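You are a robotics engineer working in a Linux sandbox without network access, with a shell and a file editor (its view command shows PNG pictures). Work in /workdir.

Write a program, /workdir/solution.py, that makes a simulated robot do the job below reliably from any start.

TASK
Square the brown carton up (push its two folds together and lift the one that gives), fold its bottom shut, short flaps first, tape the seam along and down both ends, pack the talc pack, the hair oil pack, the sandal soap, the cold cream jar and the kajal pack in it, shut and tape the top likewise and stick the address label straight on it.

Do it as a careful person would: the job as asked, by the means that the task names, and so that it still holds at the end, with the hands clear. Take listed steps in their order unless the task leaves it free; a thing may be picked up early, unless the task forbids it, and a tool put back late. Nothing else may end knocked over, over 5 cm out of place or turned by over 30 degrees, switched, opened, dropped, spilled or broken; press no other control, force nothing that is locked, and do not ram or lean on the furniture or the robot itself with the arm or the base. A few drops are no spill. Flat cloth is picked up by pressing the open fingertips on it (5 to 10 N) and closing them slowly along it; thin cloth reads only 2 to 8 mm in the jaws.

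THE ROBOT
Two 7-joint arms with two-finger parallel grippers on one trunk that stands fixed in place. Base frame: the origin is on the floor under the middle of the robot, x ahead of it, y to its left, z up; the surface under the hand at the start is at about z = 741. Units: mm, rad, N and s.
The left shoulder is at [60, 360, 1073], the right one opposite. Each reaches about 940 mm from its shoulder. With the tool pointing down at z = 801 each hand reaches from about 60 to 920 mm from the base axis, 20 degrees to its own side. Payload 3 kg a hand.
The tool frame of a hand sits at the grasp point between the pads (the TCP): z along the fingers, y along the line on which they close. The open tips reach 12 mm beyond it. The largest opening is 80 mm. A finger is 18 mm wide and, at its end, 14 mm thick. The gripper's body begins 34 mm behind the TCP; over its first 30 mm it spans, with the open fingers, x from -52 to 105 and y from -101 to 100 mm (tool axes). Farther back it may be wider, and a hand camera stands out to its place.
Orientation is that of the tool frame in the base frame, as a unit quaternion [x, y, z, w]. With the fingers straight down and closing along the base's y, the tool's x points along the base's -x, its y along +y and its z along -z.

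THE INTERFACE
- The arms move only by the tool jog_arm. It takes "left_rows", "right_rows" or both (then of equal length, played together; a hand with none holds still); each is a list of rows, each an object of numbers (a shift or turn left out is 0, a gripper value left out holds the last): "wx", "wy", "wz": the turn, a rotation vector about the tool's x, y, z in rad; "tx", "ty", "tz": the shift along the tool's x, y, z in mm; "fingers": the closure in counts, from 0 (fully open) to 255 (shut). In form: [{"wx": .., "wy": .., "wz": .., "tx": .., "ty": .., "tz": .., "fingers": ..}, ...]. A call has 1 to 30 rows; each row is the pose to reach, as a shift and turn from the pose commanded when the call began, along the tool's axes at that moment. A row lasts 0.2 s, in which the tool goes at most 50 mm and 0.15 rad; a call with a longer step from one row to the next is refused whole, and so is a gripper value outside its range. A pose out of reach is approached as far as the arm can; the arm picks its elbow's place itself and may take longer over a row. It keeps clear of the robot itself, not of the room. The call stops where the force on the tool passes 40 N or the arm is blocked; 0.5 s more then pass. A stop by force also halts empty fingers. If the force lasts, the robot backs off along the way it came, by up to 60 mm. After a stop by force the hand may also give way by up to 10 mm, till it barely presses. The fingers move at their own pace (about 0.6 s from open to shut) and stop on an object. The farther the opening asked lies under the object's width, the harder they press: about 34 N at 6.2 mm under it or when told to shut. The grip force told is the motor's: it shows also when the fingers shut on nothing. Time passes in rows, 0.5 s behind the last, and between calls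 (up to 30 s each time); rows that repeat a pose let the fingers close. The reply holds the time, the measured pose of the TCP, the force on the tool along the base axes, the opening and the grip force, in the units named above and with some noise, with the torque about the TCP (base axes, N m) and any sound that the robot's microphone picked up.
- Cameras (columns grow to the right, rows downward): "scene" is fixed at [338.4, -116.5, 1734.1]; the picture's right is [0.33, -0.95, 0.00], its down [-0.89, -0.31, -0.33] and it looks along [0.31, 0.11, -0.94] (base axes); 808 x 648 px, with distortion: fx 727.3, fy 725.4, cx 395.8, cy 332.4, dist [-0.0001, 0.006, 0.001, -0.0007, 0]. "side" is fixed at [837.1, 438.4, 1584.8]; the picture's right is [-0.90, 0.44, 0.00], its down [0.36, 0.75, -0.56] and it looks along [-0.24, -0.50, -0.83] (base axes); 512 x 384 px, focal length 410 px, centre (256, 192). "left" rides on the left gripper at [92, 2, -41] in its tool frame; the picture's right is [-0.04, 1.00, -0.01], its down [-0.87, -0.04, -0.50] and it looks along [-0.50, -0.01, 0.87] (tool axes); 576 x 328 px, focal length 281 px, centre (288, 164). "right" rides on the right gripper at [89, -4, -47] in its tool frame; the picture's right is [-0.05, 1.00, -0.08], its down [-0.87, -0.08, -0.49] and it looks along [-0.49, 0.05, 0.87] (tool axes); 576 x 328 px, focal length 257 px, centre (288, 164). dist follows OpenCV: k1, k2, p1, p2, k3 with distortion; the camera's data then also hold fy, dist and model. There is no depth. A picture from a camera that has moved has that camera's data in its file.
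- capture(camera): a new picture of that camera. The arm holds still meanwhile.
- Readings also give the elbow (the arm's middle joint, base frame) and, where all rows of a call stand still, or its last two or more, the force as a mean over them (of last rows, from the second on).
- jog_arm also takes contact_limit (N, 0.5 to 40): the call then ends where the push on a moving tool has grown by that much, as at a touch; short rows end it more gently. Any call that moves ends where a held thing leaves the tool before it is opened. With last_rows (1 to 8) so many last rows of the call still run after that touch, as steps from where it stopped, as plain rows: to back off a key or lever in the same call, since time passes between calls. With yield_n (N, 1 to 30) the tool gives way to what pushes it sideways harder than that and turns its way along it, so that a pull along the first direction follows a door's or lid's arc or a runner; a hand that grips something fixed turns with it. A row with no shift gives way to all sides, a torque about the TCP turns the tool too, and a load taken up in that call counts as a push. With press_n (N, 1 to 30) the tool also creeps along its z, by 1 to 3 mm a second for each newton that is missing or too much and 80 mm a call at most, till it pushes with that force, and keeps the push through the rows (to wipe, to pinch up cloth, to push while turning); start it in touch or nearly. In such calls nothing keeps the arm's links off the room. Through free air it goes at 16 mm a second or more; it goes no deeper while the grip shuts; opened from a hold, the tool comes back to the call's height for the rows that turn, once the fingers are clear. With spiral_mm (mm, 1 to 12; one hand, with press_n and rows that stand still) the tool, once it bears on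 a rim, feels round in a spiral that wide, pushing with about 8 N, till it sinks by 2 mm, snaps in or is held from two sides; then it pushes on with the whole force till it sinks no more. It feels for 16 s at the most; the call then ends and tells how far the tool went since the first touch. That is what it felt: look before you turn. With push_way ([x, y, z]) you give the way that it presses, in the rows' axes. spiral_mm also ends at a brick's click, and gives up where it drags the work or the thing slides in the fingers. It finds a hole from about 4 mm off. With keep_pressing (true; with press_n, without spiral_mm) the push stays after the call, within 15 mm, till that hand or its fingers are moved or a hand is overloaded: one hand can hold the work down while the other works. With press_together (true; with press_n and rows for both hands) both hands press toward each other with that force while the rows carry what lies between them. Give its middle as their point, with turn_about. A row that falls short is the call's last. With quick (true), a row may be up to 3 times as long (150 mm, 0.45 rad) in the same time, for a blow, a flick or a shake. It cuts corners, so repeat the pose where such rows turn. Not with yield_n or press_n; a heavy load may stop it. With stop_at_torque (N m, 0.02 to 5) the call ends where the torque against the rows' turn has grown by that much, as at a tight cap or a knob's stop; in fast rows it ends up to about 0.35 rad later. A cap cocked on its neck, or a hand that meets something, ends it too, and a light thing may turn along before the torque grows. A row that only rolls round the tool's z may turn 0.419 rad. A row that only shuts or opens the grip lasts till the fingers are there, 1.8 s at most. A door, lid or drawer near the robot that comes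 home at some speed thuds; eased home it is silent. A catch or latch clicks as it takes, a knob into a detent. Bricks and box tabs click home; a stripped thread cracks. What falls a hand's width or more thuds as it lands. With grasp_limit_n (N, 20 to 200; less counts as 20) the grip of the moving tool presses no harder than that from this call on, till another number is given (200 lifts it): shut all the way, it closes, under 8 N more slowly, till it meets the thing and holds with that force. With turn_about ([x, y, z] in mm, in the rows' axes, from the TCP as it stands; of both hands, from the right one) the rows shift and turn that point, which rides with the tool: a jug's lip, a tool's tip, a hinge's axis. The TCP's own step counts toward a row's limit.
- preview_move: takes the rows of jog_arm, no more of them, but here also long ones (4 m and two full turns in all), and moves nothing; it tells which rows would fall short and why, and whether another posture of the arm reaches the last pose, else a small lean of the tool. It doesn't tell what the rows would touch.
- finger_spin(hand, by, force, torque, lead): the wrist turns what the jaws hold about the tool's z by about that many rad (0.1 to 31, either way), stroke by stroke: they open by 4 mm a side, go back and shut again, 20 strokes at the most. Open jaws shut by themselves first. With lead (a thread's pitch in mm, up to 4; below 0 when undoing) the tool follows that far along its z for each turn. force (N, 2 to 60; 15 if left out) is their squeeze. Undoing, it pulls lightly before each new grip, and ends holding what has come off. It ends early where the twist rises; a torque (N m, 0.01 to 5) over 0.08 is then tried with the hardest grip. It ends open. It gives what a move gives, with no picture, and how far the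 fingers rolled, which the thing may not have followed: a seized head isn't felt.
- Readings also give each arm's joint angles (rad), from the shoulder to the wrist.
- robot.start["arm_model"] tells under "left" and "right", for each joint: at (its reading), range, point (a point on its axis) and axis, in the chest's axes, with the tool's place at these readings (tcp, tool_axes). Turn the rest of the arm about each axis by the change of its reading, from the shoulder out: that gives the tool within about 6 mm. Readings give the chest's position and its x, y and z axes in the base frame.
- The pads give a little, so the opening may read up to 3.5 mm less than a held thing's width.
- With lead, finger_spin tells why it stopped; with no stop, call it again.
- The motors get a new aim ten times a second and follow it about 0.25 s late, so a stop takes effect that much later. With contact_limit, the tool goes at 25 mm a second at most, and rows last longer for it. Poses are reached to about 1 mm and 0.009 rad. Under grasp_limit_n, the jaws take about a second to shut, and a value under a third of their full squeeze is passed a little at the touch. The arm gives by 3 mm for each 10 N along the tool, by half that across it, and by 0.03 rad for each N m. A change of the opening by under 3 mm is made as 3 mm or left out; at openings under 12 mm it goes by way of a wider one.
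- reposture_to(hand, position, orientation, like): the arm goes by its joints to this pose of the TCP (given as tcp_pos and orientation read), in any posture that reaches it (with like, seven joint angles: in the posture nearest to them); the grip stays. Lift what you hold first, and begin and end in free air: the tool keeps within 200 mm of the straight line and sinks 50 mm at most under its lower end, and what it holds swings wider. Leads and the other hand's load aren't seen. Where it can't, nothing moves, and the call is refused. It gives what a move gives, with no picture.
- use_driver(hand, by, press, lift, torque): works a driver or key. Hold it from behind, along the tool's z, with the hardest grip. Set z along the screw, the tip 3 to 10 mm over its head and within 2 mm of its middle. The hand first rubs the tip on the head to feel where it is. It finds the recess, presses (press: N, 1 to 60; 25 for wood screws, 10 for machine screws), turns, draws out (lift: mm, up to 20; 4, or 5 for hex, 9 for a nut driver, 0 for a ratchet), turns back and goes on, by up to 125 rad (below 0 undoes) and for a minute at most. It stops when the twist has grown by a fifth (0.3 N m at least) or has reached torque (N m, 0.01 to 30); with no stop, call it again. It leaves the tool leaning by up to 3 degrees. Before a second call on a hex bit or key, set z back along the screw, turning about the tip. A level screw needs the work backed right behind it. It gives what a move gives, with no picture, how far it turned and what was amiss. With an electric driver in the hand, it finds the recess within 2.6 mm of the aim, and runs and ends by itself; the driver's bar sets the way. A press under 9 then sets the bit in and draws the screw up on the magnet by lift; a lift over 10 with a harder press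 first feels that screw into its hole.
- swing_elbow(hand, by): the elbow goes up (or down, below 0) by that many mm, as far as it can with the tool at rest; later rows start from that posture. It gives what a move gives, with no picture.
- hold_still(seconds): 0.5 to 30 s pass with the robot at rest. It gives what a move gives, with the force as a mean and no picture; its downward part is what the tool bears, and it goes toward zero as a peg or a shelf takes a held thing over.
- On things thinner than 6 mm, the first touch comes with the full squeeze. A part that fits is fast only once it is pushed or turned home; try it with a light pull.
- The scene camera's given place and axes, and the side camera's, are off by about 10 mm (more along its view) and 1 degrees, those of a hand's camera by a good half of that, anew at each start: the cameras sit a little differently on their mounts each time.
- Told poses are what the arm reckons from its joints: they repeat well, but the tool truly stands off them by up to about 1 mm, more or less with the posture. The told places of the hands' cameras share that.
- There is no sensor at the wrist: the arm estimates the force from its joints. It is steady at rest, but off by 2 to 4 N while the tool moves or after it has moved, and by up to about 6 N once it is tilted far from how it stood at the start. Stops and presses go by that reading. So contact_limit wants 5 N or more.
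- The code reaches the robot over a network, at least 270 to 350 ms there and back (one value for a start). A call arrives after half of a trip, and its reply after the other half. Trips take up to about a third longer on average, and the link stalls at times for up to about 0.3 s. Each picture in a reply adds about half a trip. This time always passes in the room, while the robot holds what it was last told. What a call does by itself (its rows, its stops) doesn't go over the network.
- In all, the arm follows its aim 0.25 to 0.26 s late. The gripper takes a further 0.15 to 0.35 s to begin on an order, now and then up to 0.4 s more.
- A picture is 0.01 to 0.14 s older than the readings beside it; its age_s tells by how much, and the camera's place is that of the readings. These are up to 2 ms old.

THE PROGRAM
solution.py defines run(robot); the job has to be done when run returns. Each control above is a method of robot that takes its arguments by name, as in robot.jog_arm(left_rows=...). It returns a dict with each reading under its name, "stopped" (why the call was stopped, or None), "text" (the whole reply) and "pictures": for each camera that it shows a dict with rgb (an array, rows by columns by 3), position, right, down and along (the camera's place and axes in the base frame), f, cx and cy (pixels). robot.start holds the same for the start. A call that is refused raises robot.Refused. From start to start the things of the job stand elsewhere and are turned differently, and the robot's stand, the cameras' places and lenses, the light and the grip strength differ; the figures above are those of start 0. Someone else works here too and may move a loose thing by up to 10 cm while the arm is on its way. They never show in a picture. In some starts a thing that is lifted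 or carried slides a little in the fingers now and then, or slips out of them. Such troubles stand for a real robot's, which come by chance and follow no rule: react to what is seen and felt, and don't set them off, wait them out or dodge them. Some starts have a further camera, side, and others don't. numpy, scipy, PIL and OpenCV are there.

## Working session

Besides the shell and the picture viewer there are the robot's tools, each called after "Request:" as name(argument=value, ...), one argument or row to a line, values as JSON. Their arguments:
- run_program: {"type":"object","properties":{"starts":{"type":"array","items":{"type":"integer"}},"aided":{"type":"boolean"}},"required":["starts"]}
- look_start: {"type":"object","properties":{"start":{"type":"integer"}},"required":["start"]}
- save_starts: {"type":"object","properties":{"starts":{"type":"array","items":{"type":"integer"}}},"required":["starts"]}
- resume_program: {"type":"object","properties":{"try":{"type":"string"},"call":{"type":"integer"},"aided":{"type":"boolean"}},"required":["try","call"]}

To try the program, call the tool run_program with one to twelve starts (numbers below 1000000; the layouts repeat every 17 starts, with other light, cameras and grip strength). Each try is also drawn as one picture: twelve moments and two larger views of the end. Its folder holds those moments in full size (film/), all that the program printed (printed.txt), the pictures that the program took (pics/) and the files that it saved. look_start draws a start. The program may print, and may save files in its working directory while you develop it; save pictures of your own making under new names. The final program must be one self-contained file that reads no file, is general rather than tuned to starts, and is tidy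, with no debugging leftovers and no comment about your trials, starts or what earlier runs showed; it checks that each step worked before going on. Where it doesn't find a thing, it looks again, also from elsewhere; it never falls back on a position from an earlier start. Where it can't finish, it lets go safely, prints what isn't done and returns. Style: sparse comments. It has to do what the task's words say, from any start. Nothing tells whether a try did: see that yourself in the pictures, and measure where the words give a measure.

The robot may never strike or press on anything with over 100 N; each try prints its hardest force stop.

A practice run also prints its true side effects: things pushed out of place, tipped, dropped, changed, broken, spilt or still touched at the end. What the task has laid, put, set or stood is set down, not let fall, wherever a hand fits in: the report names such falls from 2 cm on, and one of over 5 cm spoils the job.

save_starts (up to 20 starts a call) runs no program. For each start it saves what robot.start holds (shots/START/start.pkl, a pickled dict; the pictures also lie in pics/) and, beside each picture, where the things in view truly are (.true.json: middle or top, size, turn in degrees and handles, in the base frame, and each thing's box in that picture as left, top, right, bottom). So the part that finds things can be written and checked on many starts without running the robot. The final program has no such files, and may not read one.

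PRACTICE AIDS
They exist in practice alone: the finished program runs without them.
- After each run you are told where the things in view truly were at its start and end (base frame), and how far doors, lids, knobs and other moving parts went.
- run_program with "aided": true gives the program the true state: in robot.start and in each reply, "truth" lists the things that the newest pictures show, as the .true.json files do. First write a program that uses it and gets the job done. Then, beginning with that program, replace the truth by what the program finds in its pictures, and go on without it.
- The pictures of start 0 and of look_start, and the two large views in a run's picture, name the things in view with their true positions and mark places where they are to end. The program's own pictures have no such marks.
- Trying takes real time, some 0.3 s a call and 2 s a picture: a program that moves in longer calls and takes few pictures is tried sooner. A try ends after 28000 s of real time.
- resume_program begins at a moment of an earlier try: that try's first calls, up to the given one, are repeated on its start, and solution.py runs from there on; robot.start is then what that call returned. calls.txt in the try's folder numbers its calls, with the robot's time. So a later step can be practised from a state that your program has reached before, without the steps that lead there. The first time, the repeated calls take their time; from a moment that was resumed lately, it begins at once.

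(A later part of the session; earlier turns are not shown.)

```bash
cd /workdir && cat src/g_goods.py src/d_shapes.py exp/plansim.py
```

```text
# ---------------------------------------------------------------- the goods

BEDS = {TALC: ((8, -36, 58), -20), OIL: ((8, 33, 62), 18), SOAP: ((8, 5, 47), 0), JAR: ((10, 6, 66), 2), KAJAL: ((8, -53, 74), -22)}
PACKING = [(22, 0)]
SHIFTING = [(0, 0), (16, 0), (32, 0), (44, 0), (0, 13), (0, -13), (24, 13), (24, -13)]
FARTHEST = 880.0


def hold_on(size, yaw, lean, roll=0):
    """The tool in a thing's frame, closing across it and leaning back from the camera's side."""
    height = max(size[2] - 2 - 6 * bool(roll), 17.0 + (size[1] / 2 + 22) * abs(sin(roll)))
    ahead = max(lean - 22, 0) / 2 * (size[0] > 1.2 * size[1])
    return flat_pose(0, 0, 0, yaw) @ pose((ahead, 0, height), rot(EX, roll) @ rot(EY, -lean) @ aim(-EZ, EX))


class Planner:
    """Finds how a hand gets at a good among the other loose and the fixed things."""

    def __init__(self, arms, on_table, loose, fixed):
        self.arms, self.on_table, self.loose, self.fixed = arms, on_table, loose, fixed
        self.later = self

    def foresee(self, carton):
        """Plans with the carton as it will stand, and returns room round the goods that it would shut off."""
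        self.later, room = Planner(self.arms, self.on_table, self.loose, {**self.fixed, "carton": carton}), []
        for name, thing in self.loose.items():
            alone = Planner(self.arms, self.on_table, {name: thing}, self.later.fixed)
            beyond = np.linalg.norm((thing.T[:3, 3] - self.arms.chain["left"].shoulder)[:2]) > 872 and thing.T[1, 3] < 70
            if beyond and not alone.holds(name, thing.T, HANDS, SHIFTING, 9):
                room.append(Block(pose(thing.T[:3, 3] - 80 * EY), (120, 200, 100)))
        return room

    def others(self, name):
        return [b for n, b in self.loose.items() if n != name] + sum(self.fixed.values(), [])

    def holds(self, name, T, hands, slants, slack=0.0):
        """The hands and holds that reach the thing within slack of T and keep clear of all else, the easiest first."""
        size, others, found = self.loose[name].size, [b.grown(slack) for b in self.others(name)], []
        for hand, (lean, roll), yaw in product(hands, slants, range(0, 360, 20 if name == JAR else 180)):
            chain, tool = self.arms.chain[hand], T @ hold_on(size, yaw, lean, roll)
            if chain.span(tool) < 702 - 1.5 * slack:
                room = clearance(outline(chain, tool, size[1] + 16), others)
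                if room >= 3:
                    cost = max(chain.span(tool), 620) / 10 + lean / 10 + abs(roll) / 3 - min(room, 15)
                    found.append((cost, hand, (yaw, lean, roll)))
        return [f[1:] for f in sorted(found)]

    def packing_hold(self, name, T, slack=0.0):
        holds = (hold_on(self.loose[name].size, *how) for _, how in self.holds(name, T, ["right"], PACKING, slack))
        return next((hold for hold in holds if self.arms.reaches("right", [T @ hold], 0.05 + slack / 60)), None)

    def spots(self, name, barred, apart):
        """Free places for the thing, the nearest first."""
        thing, others = self.loose[name], self.others(name)
        places = sorted(product(range(520, 880, 20), range(-100, 400, 20)), key=lambda p: np.hypot(*(p - thing.T[:2, 3])))
        for (x, y), yaw in product(places, (0,) if name == JAR else (25, 0, 45, -25, -60)):
            spot = Block(flat_pose(x, y, thing.T[2, 3], yaw), thing.size)
            points = spot.footprint()
            if (points[:, 0].max() < FARTHEST and self.on_table(points) and clearance(points, barred) > 12
                    and clearance(points, others) > apart):
                yield spot.T

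    def shift(self, name, barred):
        """A hand, its holds and a place; unless it only has to leave the barred room, one that it can be packed from."""
        thing, others = self.loose[name], self.others(name)
        holds = [(hand, hold_on(thing.size, *how), hold_on(thing.size, *how[:2]))
                 for hand, how in self.holds(name, thing.T, HANDS, SHIFTING)[:8]]
        holds = [h for h in holds if self.arms.reaches(h[0], [thing.T @ h[1]])]
        for choosy, apart in product((True, False) if barred else (True,), (30, 12) if holds else ()):
            for spot in self.spots(name, barred, apart):
                if choosy and self.later.packing_hold(name, spot, 5) is None:
                    continue
                turns = [spot @ flat_pose(0, 0, 0, yaw) for yaw in range(0, 360, 30 if name == JAR else 180)]
                for (hand, hold, down), T in product(holds, sorted(turns, key=lambda T: gap(T, thing.T)[1])):
                    chain = self.arms.chain[hand]
                    if (chain.span(T @ down) < 685 and clearance(outline(chain, T @ down, thing.size[1] + 16), others) > 7
                            and gap(T, thing.T)[1] < 2.6 and self.arms.reaches(hand, [thing.T @ hold, T @ down])):
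                        return hand, hold, down, T
        return None

    def touches(self, name):
        """Hands, poses and openings that put one pad's edge on the thing's top; a bare fingertip's edge has no grip."""
        thing, found = self.loose[name], []
        for roll, yaw, side, lean, within in product((14, 21, 28), range(0, 360, 15), (1, -1), (0, 10, -10), (24, 17, 11)):
            opening = min(40.0, (thing.size[2] - 4) / sin(roll) - 18)
            edge = min(thing.size[:2] / 2 / (np.abs(rot(EZ, yaw * (name != JAR))[:2, 0]) + 1e-6))
            hold = (flat_pose(0, 0, thing.size[2], yaw) @ pose((edge - within, 0, 0), rot(EY, roll) @ aim(-EZ, side * EY))
                    @ pose(R=rot(EY, lean)) @ pose((8 * np.sign(lean), side * opening / 2, -12)))
            for hand, chain in self.arms.chain.items():
                if chain.span(thing.T @ hold) < 704:
                    rest = outline(chain, thing.T @ hold, opening, [side])
                    room = min(clearance(rest, self.others(name) + [thing]), rest[:, 2].min() - thing.T[2, 3])
                    if room > 3:
                        found.append((roll / 4 + abs(lean) / 4 - within / 2 - min(room, 8), yaw, hand, hold, opening))
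        return [f[1:] for f in sorted(found, key=lambda f: f[0])]

    def draw(self, name):
        """A touch, and a place that it draws the thing to and where that can be gripped."""
        thing, others, touches = self.loose[name], self.others(name), self.touches(name)
        near, far = min(clearance(thing.footprint(), others), 9) - 1, max(thing.footprint()[:, 0].max(), FARTHEST)
        for grips in ((["right"], PACKING), (HANDS, SHIFTING[:3]), (HANDS, SHIFTING)):
            for distance, course in product(range(20, 170, 15), range(0, 360, 15)):
                way = [shifted(thing.T, d * rot(EZ, course)[:, 0]) for d in np.linspace(0, distance, 6)]
                swept = [Block(T, thing.size).footprint() for T in way]
                if (swept[-1][:, 0].max() > far or clearance(np.vstack(swept), others) < near
                        or not self.on_table(way[-1][None, :3, 3]) or not self.holds(name, way[-1], *grips, 9)):
                    continue
                for yaw, hand, hold, opening in touches:
                    if (abs(wrap(heading(thing.T[:, 0]) + yaw - course)) < 50
                            and all(clearance(outline(self.arms.chain[hand], T @ hold, opening), others) > 3 for T in way)
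                            and self.arms.reaches(hand, [way[0] @ hold, way[-1] @ hold])):
                        return hand, hold, opening, way[-1]
        return None


class Goods:
    def __init__(self, arms, eyes):
        self.arms, self.eyes, self.loose = arms, eyes, eyes.goods
        self.plan = Planner(arms, eyes.on_table, eyes.goods, eyes.fixed)

    def hover(self, name, hand, hold, then, opening):
        """Looks at the thing from just before that hold; False if it isn't where it was."""
        arms, was = self.arms, self.loose[name]
        arms.rest(HANDS[hand == "left"])
        before = was.T @ pose((0, 0, 60)) @ hold @ pose((0, 0, -60))

        def approach():
            arms.bring(hand, [before, was.T @ hold] + then, opening)
            arms.go({hand: before})

        approach()
        moved, turned = gap(was.T, self.eyes.good(name, hand).T)
        if moved > 8 or turned > 0.15:
            return False
        if gap(arms.cmd[hand], before)[0] > 1:
            arms.rest(HANDS[hand == "left"])
            approach()
        return True

    def pick(self, name, hand, hold, then):
        arms = self.arms
        if not self.hover(name, hand, hold, then, self.loose[name].size[1] + 16):
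            return False
        thing = self.loose[name]
        arms.go({hand: shifted(thing.T @ hold, 45 * EZ)}, step=25)
        arms.go({hand: thing.T @ hold}, step=5, contact_limit=8)
        arms.take(hand, thing.size[1], 20)
        arms.go({hand: shifted(thing.T @ hold, 12 * EZ)}, step=3)
        return True

    def shift(self, name, hand, hold, down, spot):
        arms = self.arms
        if self.pick(name, hand, hold, [spot @ down]):
            thing = self.loose[name]
            for height in range(12, 220, 14):
                way = [shifted(blend(thing.T, spot, s), height * EZ) for s in np.linspace(0, 1, 16)]
                swept = [outline(arms.chain[hand], T @ H, thing.size[1]) for T in way for H in (hold, down)]
                if clearance(np.vstack(swept + [Block(T, thing.size).footprint() for T in way]), self.plan.others(name)) > 10:
                    break
            arms.go({hand: [way[0] @ hold, way[-1] @ down]}, step=20, turn=0.09)
            arms.set_down(hand, spot @ down)
            self.loose[name] = Block(spot, thing.size)

    def draw(self, name, hand, hold, opening, spot):
        arms = self.arms
        if self.hover(name, hand, hold, [spot @ hold], opening):
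            thing = self.loose[name]
            arms.go({hand: shifted(thing.T @ hold, 30 * EZ)}, step=20)
            arms.move({hand: shifted(thing.T @ hold, -5 * EZ)}, step=2, contact_limit=5)
            arms.move({hand: shifted(arms.cmd[hand], spot[:3, 3] - thing.T[:3, 3])}, step=5, press_n=6,
                      push_way=(-arms.cmd[hand][2, :3]).tolist()); print('   drawn to', spot[:2, 3])
            arms.go({hand: shifted(arms.cmd[hand], 60 * EZ) @ pose((0, 0, -60))}, step=20)
            self.loose[name] = Block(spot, thing.size)
            self.eyes.good(name, hand)

    def move(self, name, barred):
        plan = self.plan.shift(name, barred)
        if plan:
            self.shift(name, *plan)
        elif not self.plan.holds(name, self.loose[name].T, HANDS, SHIFTING[:1], 9):
            plan = self.plan.draw(name)
            if plan:
                self.draw(name, *plan)
        return bool(plan)

    def ease(self, name, barred):
        """One step toward having the thing where it is wanted: moves it, or else a neighbour."""
        thing = self.loose[name]
        if self.move(name, barred):
            return
        around = Block(pose(thing.T[:3, 3] - 50 * EX), (300, 230, 100))
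        for other in sorted(set(self.loose) - {name}, key=lambda n: gap(self.loose[n].T, thing.T)[0]):
            if clearance(self.loose[other].footprint(), [around]) < 0 and self.move(other, barred + [around]):
                return
        raise Failed(f"no hand gets at the {name}")

    def make_room(self, zone, barred):
        for _ in range(14):
            inside = [n for n, b in self.loose.items() if clearance(b.footprint(), zone) < 0]
            if not inside:
                return
            self.ease(max(inside, key=lambda n: bool(self.plan.holds(n, self.loose[n].T, HANDS, SHIFTING))), zone + barred)
        raise Failed("the goods can't be moved off the place for the carton")

    def pack(self, name, carton, place, roll):
        """Lays the thing across the carton; the hand, which barely fits, rolls to reach toward an end."""
        arms = self.arms
        inside = pose(place, rot(EX, roll) @ rot(EY, -PACKING[0][0]) @ aim(-EZ, EX))
        for _ in range(9):
            hold = self.plan.packing_hold(name, self.loose[name].T)
            if hold is None:
                self.ease(name, [])
            elif self.pick(name, "right", hold, []):
                thing = self.loose.pop(name)
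                arms.bring("right", [carton.K @ inside], step=22, turn=0.09)
                arms.go({"right": shifted(carton.K @ inside, 170 * EZ)}, step=22)
                held = Block(arms.cmd["right"] @ inv(hold), thing.size).grown(4)
                carton.locate([self.eyes.snap("right")], [corners(held)])
                K, goal = carton.K, carton.K @ inside
                arms.go({"right": shifted(goal, 85 * EZ)}, step=22)
                why = arms.move({"right": goal}, step=5, contact_limit=12); print('   placed', name, bool(why), gap(arms.cmd['right'], goal)[0], arms.force('right'), arms.joints('right'))
                arms.grip("right", arms.width("right") + 8)
                arms.go({"right": shifted(arms.cmd["right"], 14 * K[:3, :3] @ rot(EX, roll)[:, 2])}, step=4)
                arms.go({"right": shifted(arms.cmd["right"], 170 * EZ)}, step=20)
                return thing
        raise Failed(f"the {name} can't be picked up")

    def widen(self, K):
        """Opens the fingers between the packs, to make a bed for the next."""
        arms = self.arms
        low = K @ pose((8, 5, 47), rot(EY, -22) @ aim(-EZ, EX))
        arms.go({"right": [shifted(low, 150 * EZ), shifted(low, 90 * EZ)]}, step=25, opening=0)
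        why = arms.move({"right": low}, step=5, contact_limit=12); print('   widen', bool(why))
        arms.go({"right": [arms.cmd["right"]] * 12}, opening=np.linspace(15, 68, 12))
        arms.grip("right", 55)
        arms.go({"right": shifted(low, 180 * EZ)}, step=20)


# ---------------------------------------------------------------- shapes

def lattice(xs, ys, zs, pitch=13.0):
    axes = [np.linspace(a, b, int(np.ceil(abs(b - a) / pitch)) + 1) for a, b in (xs, ys, zs)]
    return np.stack(np.meshgrid(*axes), -1).reshape(-1, 3)


HAND = np.vstack([lattice((-18, 18), (-101, 101), (-34, -100), 19), lattice((80, 105), (-14, 14), (-41, -80), 28),
                  lattice((-52, -30), (-21, 21), (-40, -82), 22), lattice((-45, 45), (-88, 45), (-105, -260), 45)])
FINGER = np.array([(x, y, z) for x in (-9, 0, 9) for y, z in ((0, 12), (14, 12), (18, -2), (22, -16), (26, -30))], float)
WRIST = lattice((-55, 55), (-55, 55), (-60, 0), 37)


def finger(side, opening):
    return (FINGER + opening / 2 * EY) * (1, side, 1)


def outline(chain, T, opening, sides=(1, -1)):
    """Points on a hand and its wrist."""
    return np.vstack([apply(T, np.vstack([HAND] + [finger(s, opening) for s in sides])), chain.wrist(T) + WRIST])


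class Block:
    """Something on the table: a frame under its middle, x along its length, and its size."""

    def __init__(self, T, size):
        self.T, self.size = T, np.array(size, float)

    def distance(self, points):
        p = np.abs(apply(inv(self.T), points)) - self.size * (0.5, 0.5, 1)
        return np.linalg.norm(np.maximum(p, 0), axis=-1) + np.minimum(p.max(-1), 0)

    def grown(self, by):
        return Block(self.T, self.size + (2 * by, 2 * by, 0))

    def footprint(self):
        x, y = self.size[:2] / 2
        return apply(self.T, lattice((-x, x), (-y, y), (0, 0)))


def clearance(points, blocks):
    return min((b.distance(points).min() for b in blocks), default=np.inf)
import sys; sys.path.insert(0,'/workdir')
from dev import *
class Sim(Goods):
    def trouble(s,name):
        if name!=s.target: return False
        s.target=None; t=s.loose[name]
        for _ in range(200):
            b=Block(shifted(t.T,s.rng.uniform(50,100)*rot(EZ,s.rng.uniform(0,360))[:,0]),t.size)
            if np.hypot(b.T[0,3]-60,abs(b.T[1,3])-360)<905 and s.eyes.on_table(b.footprint()) and clearance(b.footprint(),s.plan.others(name))>10:
                s.loose[name]=b; s.log.append(f"M:{name.split()[-2]}>{b.T[0,3]:.0f},{b.T[1,3]:.0f}"); return True
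    def shift(s,name,hand,hold,down,spot):
        if not s.trouble(name): s.log.append(f"S{hand[0]}:{name.split()[-2]}>{spot[0,3]:.0f},{spot[1,3]:.0f}"); s.loose[name]=Block(spot,s.loose[name].size)
    def draw(s,name,hand,hold,o,spot):
        if not s.trouble(name): s.log.append(f"D{hand[0]}:{name.split()[-2]}>{spot[0,3]:.0f},{spot[1,3]:.0f}(t{deg(np.arccos(-hold[2,2])):.0f})"); s.loose[name]=Block(spot,s.loose[name].size)
for i in eval(sys.argv[1]):
    t0=time.time(); r=Log(Fake(i%17),2); A=Arms(r); E=TrueEyes(A); T=truth0(i%17); E.table=T['talc pack']['foot_top_z'][0]; E.stock(i%17); A.high=E.table+315
    x0=min(b.footprint()[:,0].min() for b in E.goods.values()); y1=max(310,T['label feeder']['centre'][1]+150); E.on_table=lambda Q:Q[:,0].min()>min(x0,555)-1 and Q[:,1].max()<y1
    P=Sim(A,E); P.log=[]; t=T['brown carton']; E.fixed['carton']=[Block(flat_pose(*t['centre'][:2],E.table,t['yaw']+90)@pose((0,-75,0)),(248,370,13))]
    P.rng=np.random.default_rng(i); P.target=GOODS[i//17%5] if i>=17 else None
    W=flat_pose(680 if x0>545 else 660,-280 if y1<440 else -240,E.table,8)
    try:
        zone=[Block(W,(270,500,100))]+P.plan.foresee(carton_blocks(W)); F=E.fixed['carton'][0].T; G=W@pose((0,-40,0))
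        P.make_room([Block(blend(F,G,u),(256,378,13)) for u in np.linspace(0.15,1,7)],zone); P.log.append('|')
        E.fixed['carton'][0].T=G; P.make_room(zone,[]); P.log.append('||')
        E.fixed['carton']=carton_blocks(W); P.plan.later=P.plan
        for n in GOODS:
            for k in range(9):
                if P.plan.packing_hold(n,P.loose[n].T) is None: P.ease(n,[])
                elif not P.trouble(n): P.loose.pop(n); P.log.append('ok'); break
            else: P.log.append('LOOP '+n); break
    except Failed as e: P.log.append('FAIL '+str(e))
    if len(sys.argv)>2 or any(l[:4] in('FAIL','LOOP') for l in P.log): print(i,i%17,*P.log,f'{time.time()-t0:.0f}s',*[f"{b.T[:2,3].round()}{heading(b.T[:,0]):.0f}" for b in list(P.loose.values())[:1]+E.fixed['feeder'][:1]*bool(P.loose)],flush=True)
```

```bash
cd /workdir && cat src/c_cam.py src/h_eyes.py
```

```text
# ---------------------------------------------------------------- pictures
# A colour is log(red / green) + 1j * log(blue / green), counted from the table's.

TALC, OIL, SOAP, JAR, KAJAL = GOODS = ("talc pack", "hair oil pack", "sandal soap", "cold cream jar", "kajal pack")
COLOURS = {TALC: 0.35 + 0.26j, OIL: -0.36 - 0.26j, SOAP: 0.14 - 0.82j, JAR: -0.4 + 0.66j, "card": 0.17 - 0.21j, "red": 0.85 + 0.14j}


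def colour_of(log):
    return log[..., 0] - log[..., 1] + 1j * (log[..., 2] - log[..., 1])


class View:
    def __init__(self, picture, hand):
        self.hand, self.rgb = hand, np.ascontiguousarray(picture["rgb"], np.uint8)
        axes = np.column_stack([picture["right"], picture["down"], picture["along"]])
        self.T = pose(picture["position"], Rotation.from_matrix(axes).as_matrix())
        self.f, self.c = picture["f"], np.array([picture["cx"], picture["cy"]]) - 0.5
        self.log = np.log(cv2.GaussianBlur(self.rgb.astype(np.float32), (0, 0), 0.9) + 3)
        self.clear, self.colours = np.ones(self.rgb.shape[:2], bool), COLOURS

    def project(self, points):
        q = apply(inv(self.T), points)
        return np.clip(q[..., :2] / np.maximum(q[..., 2:], 1.0) * self.f + self.c, -2e4, 2e4)

    def rays(self, pixels):
        """In the camera's axes."""
        return np.column_stack([(pixels - self.c) / self.f, np.ones(len(pixels))])

    def cover(self, parts, grown=0):
        mask = np.zeros(self.clear.shape, np.uint8)
        for part in parts:
            cv2.fillConvexPoly(mask, cv2.convexHull(np.int32(16 * self.project(part))), 1, shift=4)
        return cv2.dilate(mask, np.ones((2 * grown + 1,) * 2)) if grown else mask

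    def likeness(self, kind, ignored=()):
        """For each pixel, from 0 to 1, how much it looks like that; nan where it can't tell."""
        colour, light = colour_of(self.log), self.log.max(-1)
        if kind in COLOURS:
            q = colour / self.colours[kind]
            like = np.minimum(1.2 * q.real - 1.3 * np.maximum(abs(q.imag) - 0.15, 0), 3 * (light + 2))
            if kind == TALC:
                like = np.minimum(like, 4.3 - 2 * q.real)
        elif kind == "table":
            like = np.minimum((0.17 - abs(colour)) / 0.12, (light + 0.9) / 0.4)
        elif kind == "label":
            like = np.exp(self.log.min(-1)) / 1.7
        else:
            around = np.minimum(cv2.morphologyEx(light, cv2.MORPH_CLOSE, np.ones((81, 81))), 0.15)
            like = np.minimum((around - self.log[..., 0] - 0.1) / 0.7, (0.7 - abs(colour)) / 0.15)
            like = cv2.morphologyEx(like, cv2.MORPH_CLOSE, np.ones((5, 5)))
        like = np.clip(like, 0, 1 + (kind == KAJAL)).astype(np.float32)
        like[~self.clear | (self.cover(ignored, 2) > 0)] = np.nan
        return like


def sample(image, pixels):
    return cv2.remap(image, pixels.astype(np.float32), None, cv2.INTER_LINEAR, borderValue=(np.nan,) * 4)


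def meet(A, d, B, e):
    """For rays of two cameras: where they pass each other, by what angle they miss, and the sine between them."""
    d, e = (np.einsum("...ij,...j->...i", T[..., :3, :3], v) for T, v in ((A, d), (B, e)))
    base, across = B[..., :3, 3] - A[..., :3, 3], np.cross(d, e)
    sine = np.linalg.norm(across, axis=-1) + 1e-9
    a, b, miss = (np.sum(v * across, -1) / sine ** 2 for v in (np.cross(base, e), np.cross(base, d), base * sine[:, None]))
    return A[..., :3, 3] + a[:, None] * d, miss / (np.hypot(a, b) + 1e-9), sine


def calibrate(views):
    """How each hand's camera sits off its told place, from marks that two pictures share."""
    marks, pairs, rays = [], [], []
    for view in views:
        grey = cv2.cvtColor(view.rgb, cv2.COLOR_RGB2GRAY)
        points, looks = cv2.SIFT_create(contrastThreshold=0.02, enable_precise_upscale=True).detectAndCompute(
            cv2.convertScaleAbs(grey, alpha=150 / np.percentile(grey, 75)), view.clear.astype(np.uint8))
        marks.append((view.rays(np.array([p.pt for p in points])), np.sqrt(looks / looks.sum(1, keepdims=True))))
    for i, j in combinations(range(len(views)), 2):
        alike = [m for m, second in cv2.BFMatcher().knnMatch(marks[i][1], marks[j][1], 2) if m.distance < 0.8 * second.distance]
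        d, e = marks[i][0][[m.queryIdx for m in alike]], marks[j][0][[m.trainIdx for m in alike]]
        point, miss, sine = meet(views[i].T, d, views[j].T, e)
        good = (abs(miss) < 0.06) & (abs(point[:, 2] - TABLE - 100) < 150) & (abs(point[:, 0] - 875) < 425) & (sine > 0.1)
        if good.sum() >= 5:
            pairs += [(i, j)] * good.sum()
            rays += list(np.stack([d[good], e[good]], 1))
    if len(pairs) < 60:
        raise Failed("the hands' cameras show too little to be calibrated")
    pairs, rays = np.array(pairs), np.array(rays)

    def offsets(x):
        return {hand: pose(5 * p[:3], Rotation.from_rotvec(0.01 * p[3:]).as_matrix()) for hand, p in zip(HANDS, x.reshape(2, 6))}

    def misses(x, kept):
        off = offsets(x)
        T = np.array([view.T @ off[view.hand] for view in views])[pairs[kept]]
        return np.r_[270 * meet(T[:, 0], rays[kept, 0], T[:, 1], rays[kept, 1])[1], 0.3 * x]

    x, kept = np.zeros(12), slice(None)
    for scale in (4, 1, 0.5):
        x = least_squares(misses, x, args=(kept,), loss="cauchy", f_scale=scale).x
        kept = abs(misses(x, slice(None))[:-12]) < 4 * scale
    return offsets(x)


class Fit:
    """Fits a shape's outline to pictures. Its numbers are x, y, z, yaw and what the shape takes to give its convex parts."""

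    def __init__(self, views, kind, shape, ignored=()):
        self.shape = shape
        self.seen = [(view, view.likeness(kind, ignored)) for view in views]
        self.gains = [np.nan_to_num(np.minimum(like, 1) - (0.4 if kind in GOODS else 0.5)) for _, like in self.seen]

    def parts(self, numbers):
        T = flat_pose(*numbers[:4])
        return [apply(T, part) for part in self.shape(*numbers[4:])]

    def plan(self, points, unseen=0.0):
        likes = np.array([sample(like, view.project(points)) for view, like in self.seen]) - unseen
        return np.nansum(likes, 0) / (np.isfinite(likes).sum(0) + 0.5) + unseen

    def matches(self, numbers):
        parts = self.parts(numbers)
        return np.array([gain[view.cover(parts).view(bool)].sum() for (view, _), gain in zip(self.seen, self.gains)])

    def covered(self, numbers):
        """Glare hides a thing's colour from some pictures, so those that speak against it count less."""
        matches = self.matches(numbers)
        return np.maximum(matches, 0.2 * matches).sum()

    def climb(self, guess, spread, scales=(0.6, 0.3, 0.12)):
        def score(x):
            return self.covered(guess + x * spread) - 5 * len(self.seen) * (x[2] ** 2 + np.sum(x[4:] ** 2))

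        x = np.zeros(len(guess))
        best = score(x)
        for scale in scales:
            for _ in range(4):
                before = best
                for k, sign in product(np.flatnonzero(spread), (1, -1)):
                    step = sign * scale * np.eye(len(x))[k]
                    while (trial := score(x + step)) > best + 0.5:
                        x, best = x + step, trial
                if best == before:
                    break
        return guess + x * spread

    def rim(self, view, parts):
        """Points on the outline, as weights of the parts' corners, and the way out at each."""
        corners = np.eye(sum(map(len, parts)))
        weights, normals, first = [], [], 0
        for part in parts:
            pixels = view.project(part)
            hull = cv2.convexHull(pixels.astype(np.float32), returnPoints=False)[:, 0]
            for a, b in zip(hull, np.roll(hull, -1)):
                dx, dy = pixels[b] - pixels[a] + 1e-9
                n = int(np.clip(np.hypot(dx, dy) / 3, 1, 40))
                t = (np.arange(n)[:, None] + 0.5) / n
                weights.append((1 - t) * corners[first + a] + t * corners[first + b])
                normals += [unit((dy, -dx))] * n
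            first += len(part)
        weights, normals = np.vstack(weights), np.array(normals)
        beyond = view.project(weights @ np.vstack(parts))[:, None] + normals[:, None] * np.array([[2.5], [5]])
        free = sample(view.cover(parts).astype(np.float32), beyond).max(1) < 0.3
        return weights[free], normals[free]

    def edges(self, view, like, parts, reach):
        weights, normals = self.rim(view, parts)
        if not len(weights):
            return view, weights, normals, np.zeros(0), np.zeros(0)
        pixels, steps = view.project(weights @ np.vstack(parts)), np.arange(-reach - 1.5, reach + 1.6, 0.5)
        profile = sample(like, pixels[:, None] + normals[:, None] * steps[:, None])
        shown = np.isfinite(profile).all(1)
        fall, steps = profile[shown, :-6] - profile[shown, 6:], steps[3:-3]
        peak = steps[(fall * (1 - 0.3 * (steps / reach) ** 2)).argmax(1)]
        crest = np.maximum(fall, 1e-6) ** 4 * (abs(steps - peak[:, None]) < 2.1)
        at = np.sum(pixels * normals, 1)[shown] + crest @ steps / crest.sum(1)
        return view, weights[shown], normals[shown], at, np.clip(fall.max(1) / 0.25 - 0.4, 0, 1)

    def refine(self, numbers, guess, spread):
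        """The numbers that put the outline on the pictures' edges, and the share of it that lies on one."""
        free = np.flatnonzero(spread)
        numbers, matches = numbers.copy(), self.matches(numbers)
        seen = [pair for pair, match in zip(self.seen, matches) if match > 0 or 2 * np.sum(matches > 0) < np.sum(matches != 0)]

        def misses(numbers):
            corners = np.vstack(self.parts(numbers))
            return np.concatenate([np.sum(view.project(w @ corners) * n, 1) - at for view, w, n, at, _ in found])

        for reach in (7, 5, 3, 3):
            found = [self.edges(view, like, self.parts(numbers), reach) for view, like in seen or self.seen]
            strength = np.concatenate([f[-1] for f in found])
            for _ in range(4):
                miss = misses(numbers)
                J = np.column_stack([misses(numbers + 0.1 * np.eye(len(numbers))[k]) - miss for k in free]) * spread[free] / 0.1
                weight = strength / (3 + len(miss) / 50) / (1 + (3 * miss / reach) ** 2)
                pull = J.T @ (weight * miss) + (numbers - guess)[free] / spread[free]
                numbers[free] -= spread[free] * np.linalg.solve(J.T * weight @ J + np.eye(len(free)), pull)
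        return numbers, strength @ (abs(misses(numbers)) < 1.7) / max(len(strength), 25)

    def best(self, guesses, spread, tried=1):
        spread, fits = np.array(spread, float), []
        for guess in sorted(np.array(guesses, float), key=self.covered)[-tried:]:
            rough = self.climb(guess, spread)
            guess[[0, 1, 3]] = rough[[0, 1, 3]]
            fits.append(self.refine(rough, guess, spread))
        return max(fits, key=lambda fit: fit[1])


# ---------------------------------------------------------------- seeing

SIZES = {TALC: (105, 52, 30), OIL: (108, 36, 36), SOAP: (78, 50, 27), JAR: (50, 50, 34), KAJAL: (85, 24, 20)}
FEEDER_TOP = 75.0
SURVEY = {"left": ((660, 230, 0, 38), (660, -10, -10, 38), (690, 300, -90, 55), (640, -60, -70, 55), (600, 150, 180, 0)),
          "right": ((660, -620, 0, 38), (660, -300, 0, 38), (660, -20, 5, 38), (640, -150, 80, 55), (690, -450, 90, 55),
                    (620, -520, 180, 0))}


def cuboid(xs, ys, zs):
    return np.array(list(product(*[v if np.ndim(v) else (-v, v) for v in (xs, ys, zs)])), float)


def drum(x, y, radius, zs):
    return np.array([(x + radius * cos(a), y + radius * sin(a), z) for a in range(0, 360, 15) for z in zs])


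def pack_shape(length, width, height):
    return [cuboid(length / 2, width / 2, (0, height))]


def lid_shape(_, width, height):
    return [drum(0, 0, width / 2, (0.68 * height, height))]


def label_shape(wider):
    return [cuboid(57 + wider, 38 + wider, (0,))]


def gun_shape(wider):
    return [cuboid((-60 - wider, 68 + wider), 11 + wider, (16.5, 41.5)), drum(130, 26, 36 + wider, (53.5,))]


def flat_shape(wider):
    boards = ((124, -182, 38, 9), (120, 30, 182, 5), (124, -32, 182, 0), (120, -182, -30, 3), (46, -185, 0, 7), (46, -9, 185, 2))
    return [cuboid(x + wider, (right - wider, left + wider), (z, z + 4)) for x, right, left, z in boards]


def lying_shape(angle):
    lean = np.array([EX, EY, (0, -cos(angle), sin(angle))])
    return [np.vstack([cuboid(124, END - 7, SIDE), cuboid(120, END, SIDE - 7)]) @ lean + SIDE * sin(angle) * EZ]


def standing_shape(top, shear, *flaps):
    """The flaps' angles go round from the one at +x, a long one."""
    parts = [np.vstack([cuboid(SIDE, END - 5, (0, top - 2)), cuboid(SIDE - 5, END, (4, top - 6))])]
    for k, angle in enumerate(flaps):
        half, width, crease = (END, SIDE, top - 6) if k % 2 else (SIDE, END, top - 2)
        parts.append(apply(flat_pose(0, 0, crease, 90 * k) @ pose((half - 2, 0, 0), rot(EY, -angle)), cuboid(2, width - 7, (0, FLAP))))
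    return [part + part[:, :1] * sin(shear) * EY for part in parts]


def corners(block):
    return apply(block.T, pack_shape(*block.size)[0])


def place_of(T):
    return (*T[:3, 3], heading(T[:, 0]))


def peaks(image, count):
    tops = np.argwhere(image == ndimage.maximum_filter(image, 15))
    return sorted(map(tuple, tops), key=image.__getitem__, reverse=True)[:count]


class Eyes:
    """Finds things with the hands' cameras and keeps where they are."""

    def __init__(self, arms):
        self.arms, self.table = arms, TABLE
        self.goods, self.fixed = {}, {}
        self.offset, self.tone = dict.fromkeys(HANDS, np.eye(4)), dict.fromkeys(HANDS, 0.0)
        self.colours = {hand: dict(COLOURS) for hand in HANDS}
        self.rim = self.top = None

    def snap(self, hand):
        arms = self.arms
        view = View(arms.call("capture", camera=hand)["pictures"][hand], hand)
        view.T, view.log, view.colours = view.T @ self.offset[hand], view.log - self.tone[hand], self.colours[hand]
        fingers = [apply(arms.measured(hand), finger(side, arms.width(hand))) for side in (1, -1)]
        view.clear = view.cover(fingers, 14) == 0
        return view

    def look(self, hand, target, distance, R=DOWN):
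        """A picture from above and that far off, with the hand tilted from R about its y."""
        arms = self.arms
        ahead = unit(np.cross(R[:, 1], EZ))
        side = np.sign(ahead @ R @ (-0.5, 0, 0.87))
        shoulder = arms.chain[hand].shoulder[:2]
        out = (target - side * distance * ahead)[:2] - shoulder
        T = pose((*(shoulder + out * min(1, 660 / np.linalg.norm(out))), arms.high + 30), aim(-EZ, -ahead))
        for _ in range(4):
            x, y, z = apply(inv(T), target) - (90, 0, -44)
            T = T @ pose(R=rot(EY, deg(np.arctan2(x, z)) + 30) @ rot(EX, -0.2 * deg(np.arctan2(y, z))))
        arms.bring(hand, [T], 80)
        return self.snap(hand)

    def overview(self, hand, x, y, yaw, lean):
        self.arms.bring(hand, [flat_pose(x, y, self.arms.high, yaw) @ pose(R=rot(EY, -lean) @ aim(-EZ, EX))], 80)
        return self.snap(hand)

    def look_round(self, aside=0):
        views = []
        self.arms.rest("right")
        for hand, stops in SURVEY.items():
            views += [self.overview(hand, x - aside / 2, y + aside, yaw, lean) for x, y, yaw, lean in stops]
            self.arms.rest(hand)
        return views

    def grid(self, height):
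        return np.stack(np.meshgrid(np.arange(430, 1000, 4), np.arange(-960, 540, 4), self.table + height, indexing="ij"), -1)[:, :, 0]

    def adjust(self, views):
        """Calibrates the cameras' places and colours, and finds the table's top."""
        offset = calibrate(views)
        for hand in HANDS:
            own = [view for view in views if view.hand == hand]
            colours = np.vstack([sample(view.log, view.project(self.grid(0)[40:115, 45:315])).reshape(-1, 3) for view in own])
            colours = colours[colours.max(1) > np.nanmedian(colours[:, 1]) - 0.6]
            warmth = colours[:, 0] - colours[:, 2]
            tone = np.median(colours[abs(warmth - np.percentile(warmth, 35)) < 0.08], 0)
            self.offset[hand], self.tone[hand] = self.offset[hand] @ offset[hand], self.tone[hand] + tone
            for view in own:
                view.T, view.log = view.T @ offset[hand], view.log - tone
        patches = ndimage.label(ndimage.binary_opening(Fit(views, "table", None).plan(self.grid(0)) > 0.5, iterations=3))[0]
        top = np.isin(patches, patches[45:115, 75:310]) & (patches > 0)
        self.rim = cv2.convexHull(self.grid(0)[top][:, :2].astype(np.float32))
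        self.top = cv2.fillConvexPoly(np.zeros(top.shape), cv2.convexHull(np.argwhere(top)[:, ::-1]), 1)

    def on_table(self, points, margin=12):
        return all(cv2.pointPolygonTest(self.rim, (float(p[0]), float(p[1])), True) > margin for p in points)

    def others(self, name):
        blocks = {**{n: [b] for n, b in self.goods.items()}, **self.fixed}
        return [corners(b) for n in blocks if n != name for b in blocks[n]]

    def spots(self, fit, height, radius, count=3):
        grid = self.grid(height)
        plan = fit.plan(grid) * ndimage.binary_erosion(self.top, iterations=5)
        stands_out = ndimage.gaussian_filter(plan, radius / 4) - 0.5 * ndimage.gaussian_filter(plan, radius / 2)
        return [grid[spot][:2] for spot in peaks(stands_out, count)]

    def accept(self, what, fits, least):
        numbers, quality = max(fits, key=lambda fit: fit[1])
        if quality < least:
            raise Unseen(f"the {what} isn't seen")
        return flat_pose(*numbers[:4]), numbers[4:]

    def find_label(self, views, near=None):
        """The label on its feeder; without near, also the table's height, from the feeder's."""
        fit, grid = Fit(views, "label", label_shape), self.grid(FEEDER_TOP)
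        plan, nearby = fit.plan(grid, 0.6), lattice((-100, 100), (-100, 100), (0, 0), 4)
        matches, yaws = [], range(-40, 41, 5)
        for yaw in yaws:
            x, y, _ = (nearby @ rot(EZ, yaw)).T
            label = (abs(x) < 55) & (abs(y) < 36)
            frame = (abs(x - 26) < 54) & (abs(y) < 54) & ((x > 59) | (abs(y) > 40))
            matches.append(cv2.filter2D(np.log(plan + 0.1), -1, (label / label.sum() - frame / frame.sum()).reshape(51, 51).T))
        matches = np.array(matches) * self.top
        guesses = [np.array([*grid[spot], yaws[matches[:, spot[0], spot[1]].argmax()], 0.4]) for spot in peaks(matches.max(0), 4)]
        spread = np.array([10, 10, 8 * (near is None), 8, 0.7])
        L = self.accept("address label", [fit.refine(guess, guess, spread) for guess in guesses], 0.5)[0]
        self.table = L[2, 3] - FEEDER_TOP
        self.fixed["feeder"] = [Block(L @ pose((26, 0, -FEEDER_TOP)), (118, 120, FEEDER_TOP)),
                                Block(L @ pose((0, 0, -FEEDER_TOP)), (118, 80, FEEDER_TOP + 2))]
        return L

    def find_gun(self, views):
        fit = Fit(views, "red", gun_shape, self.others("gun"))
        fits = [fit.best([(*(hub - rot(EZ, yaw)[:2, :2] @ (130, 26)), self.table, yaw, 0) for yaw in range(0, 360, 4)], (6, 6, 0, 3, 0.7))
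                for hub in self.spots(fit, 53, 25)]
        G = self.accept("tape gun", fits, 0.6)[0] @ pose((0, 0, HANDLE_Z))
        self.fixed["gun"] = gun_blocks(G)
        return G

    def find_flat(self, views):
        fit = Fit(views, "card", flat_shape, self.others("carton"))
        guesses = [(*spot, self.table, yaw, 0) for spot in self.spots(fit, 8, 90) for yaw in range(-60, 61, 10)]
        F = self.accept("flat carton", [fit.best(guesses, (20, 20, 0, 6, 0.7))], 0.5)[0]
        self.fixed["carton"] = [Block(F, (252, 374, 14))]
        return F

    def find_good(self, name, views, near=None):
        """Near where it was and as large, or else anywhere on the table, lying on either long face."""
        fit, boxy = Fit(views, name, pack_shape if name != JAR else lid_shape, self.others(name)), name != JAR
        length, width, height = SIZES[name]
        if near:
            fits = [fit.best([(*place_of(near.T), *near.size)], (10, 10, 0, 12 * boxy, boxy, 1, 0.5))]
        else:
            fits = [fit.best([(*spot, self.table, yaw, *size) for yaw in range(0, 1 + 160 * boxy, 20)],
                             (8, 8, 0, 12 * boxy, *(0.06 * np.multiply(size, (boxy, 1, 1)))))
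                    for spot in self.spots(fit, 0.7 * height, width / 2.5)
                    for size in [(length, width, height), (length, height, width)][:1 + (name in (TALC, SOAP))]]
        T, size = self.accept(name, fits, 0.55)
        self.goods[name] = Block(T, size if boxy else size[[1, 1, 2]])
        return self.goods[name]

    def survey(self, aside):
        views = self.look_round(aside)
        self.adjust(views)
        self.goods.clear()
        self.fixed.clear()
        found = self.find_label(views), self.find_gun(views)
        for name in GOODS:
            self.find_good(name, views)
        F = self.find_flat(views)
        for hand in HANDS:
            card = apply(F, lattice((-100, 100), (-160, 160), (9, 9)))[None]
            logs = np.hstack([sample(view.log, view.project(card)) for view in views if view.hand == hand])
            self.colours[hand]["card"] = colour_of(np.nanmedian(logs[0], 0))
        return (*found, F)

    def insist(self, find, views):
        try:
            return find(views)
        except Unseen:
            return find(self.look_round())

    def good(self, name, hand):
        try:
            return self.find_good(name, [self.snap(hand)], self.goods[name])
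        except Unseen:
            views = [self.look(hand, self.goods[name].T[:3, 3], 150, rot(EZ, yaw) @ DOWN) for yaw in (-35, 35)]
            return self.insist(lambda views: self.find_good(name, views), views)

    def flat(self, near):
        return self.insist(self.find_flat, [self.look("right", near[:3, 3], 70)])

    def gun(self, near):
        return self.insist(self.find_gun, [self.look("right", apply(near, (60, 10, 0)), 50)])

    def label(self, near):
        x, y = near[:2, 3]
        return self.insist(lambda views: self.find_label(views, near), [self.overview("left", x - 150, y, heading(near[:, 0]), 45)])

    def carton(self, views, near, shape, measures, spread, hidden=()):
        """The carton's frame and measures; it is looked for within a hand's width of near."""
        fit = Fit(views, "card", shape, self.others("carton") + list(hidden))
        fits = [fit.best([(*place_of(near), *measures)], (15, 15, 0, 6, *spread))]
        if fits[0][1] < 0.7:
            tries = product((-80, -40, 0, 40, 80), (-80, -40, 0, 40, 80), range(-60, 61, 20))
            fits.append(fit.best([(*place_of(near @ flat_pose(x, y, 0, yaw)), *measures) for x, y, yaw in tries], (15, 15, 0, 6, *spread), 4))
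        return self.accept("carton", fits, 0.5)
```

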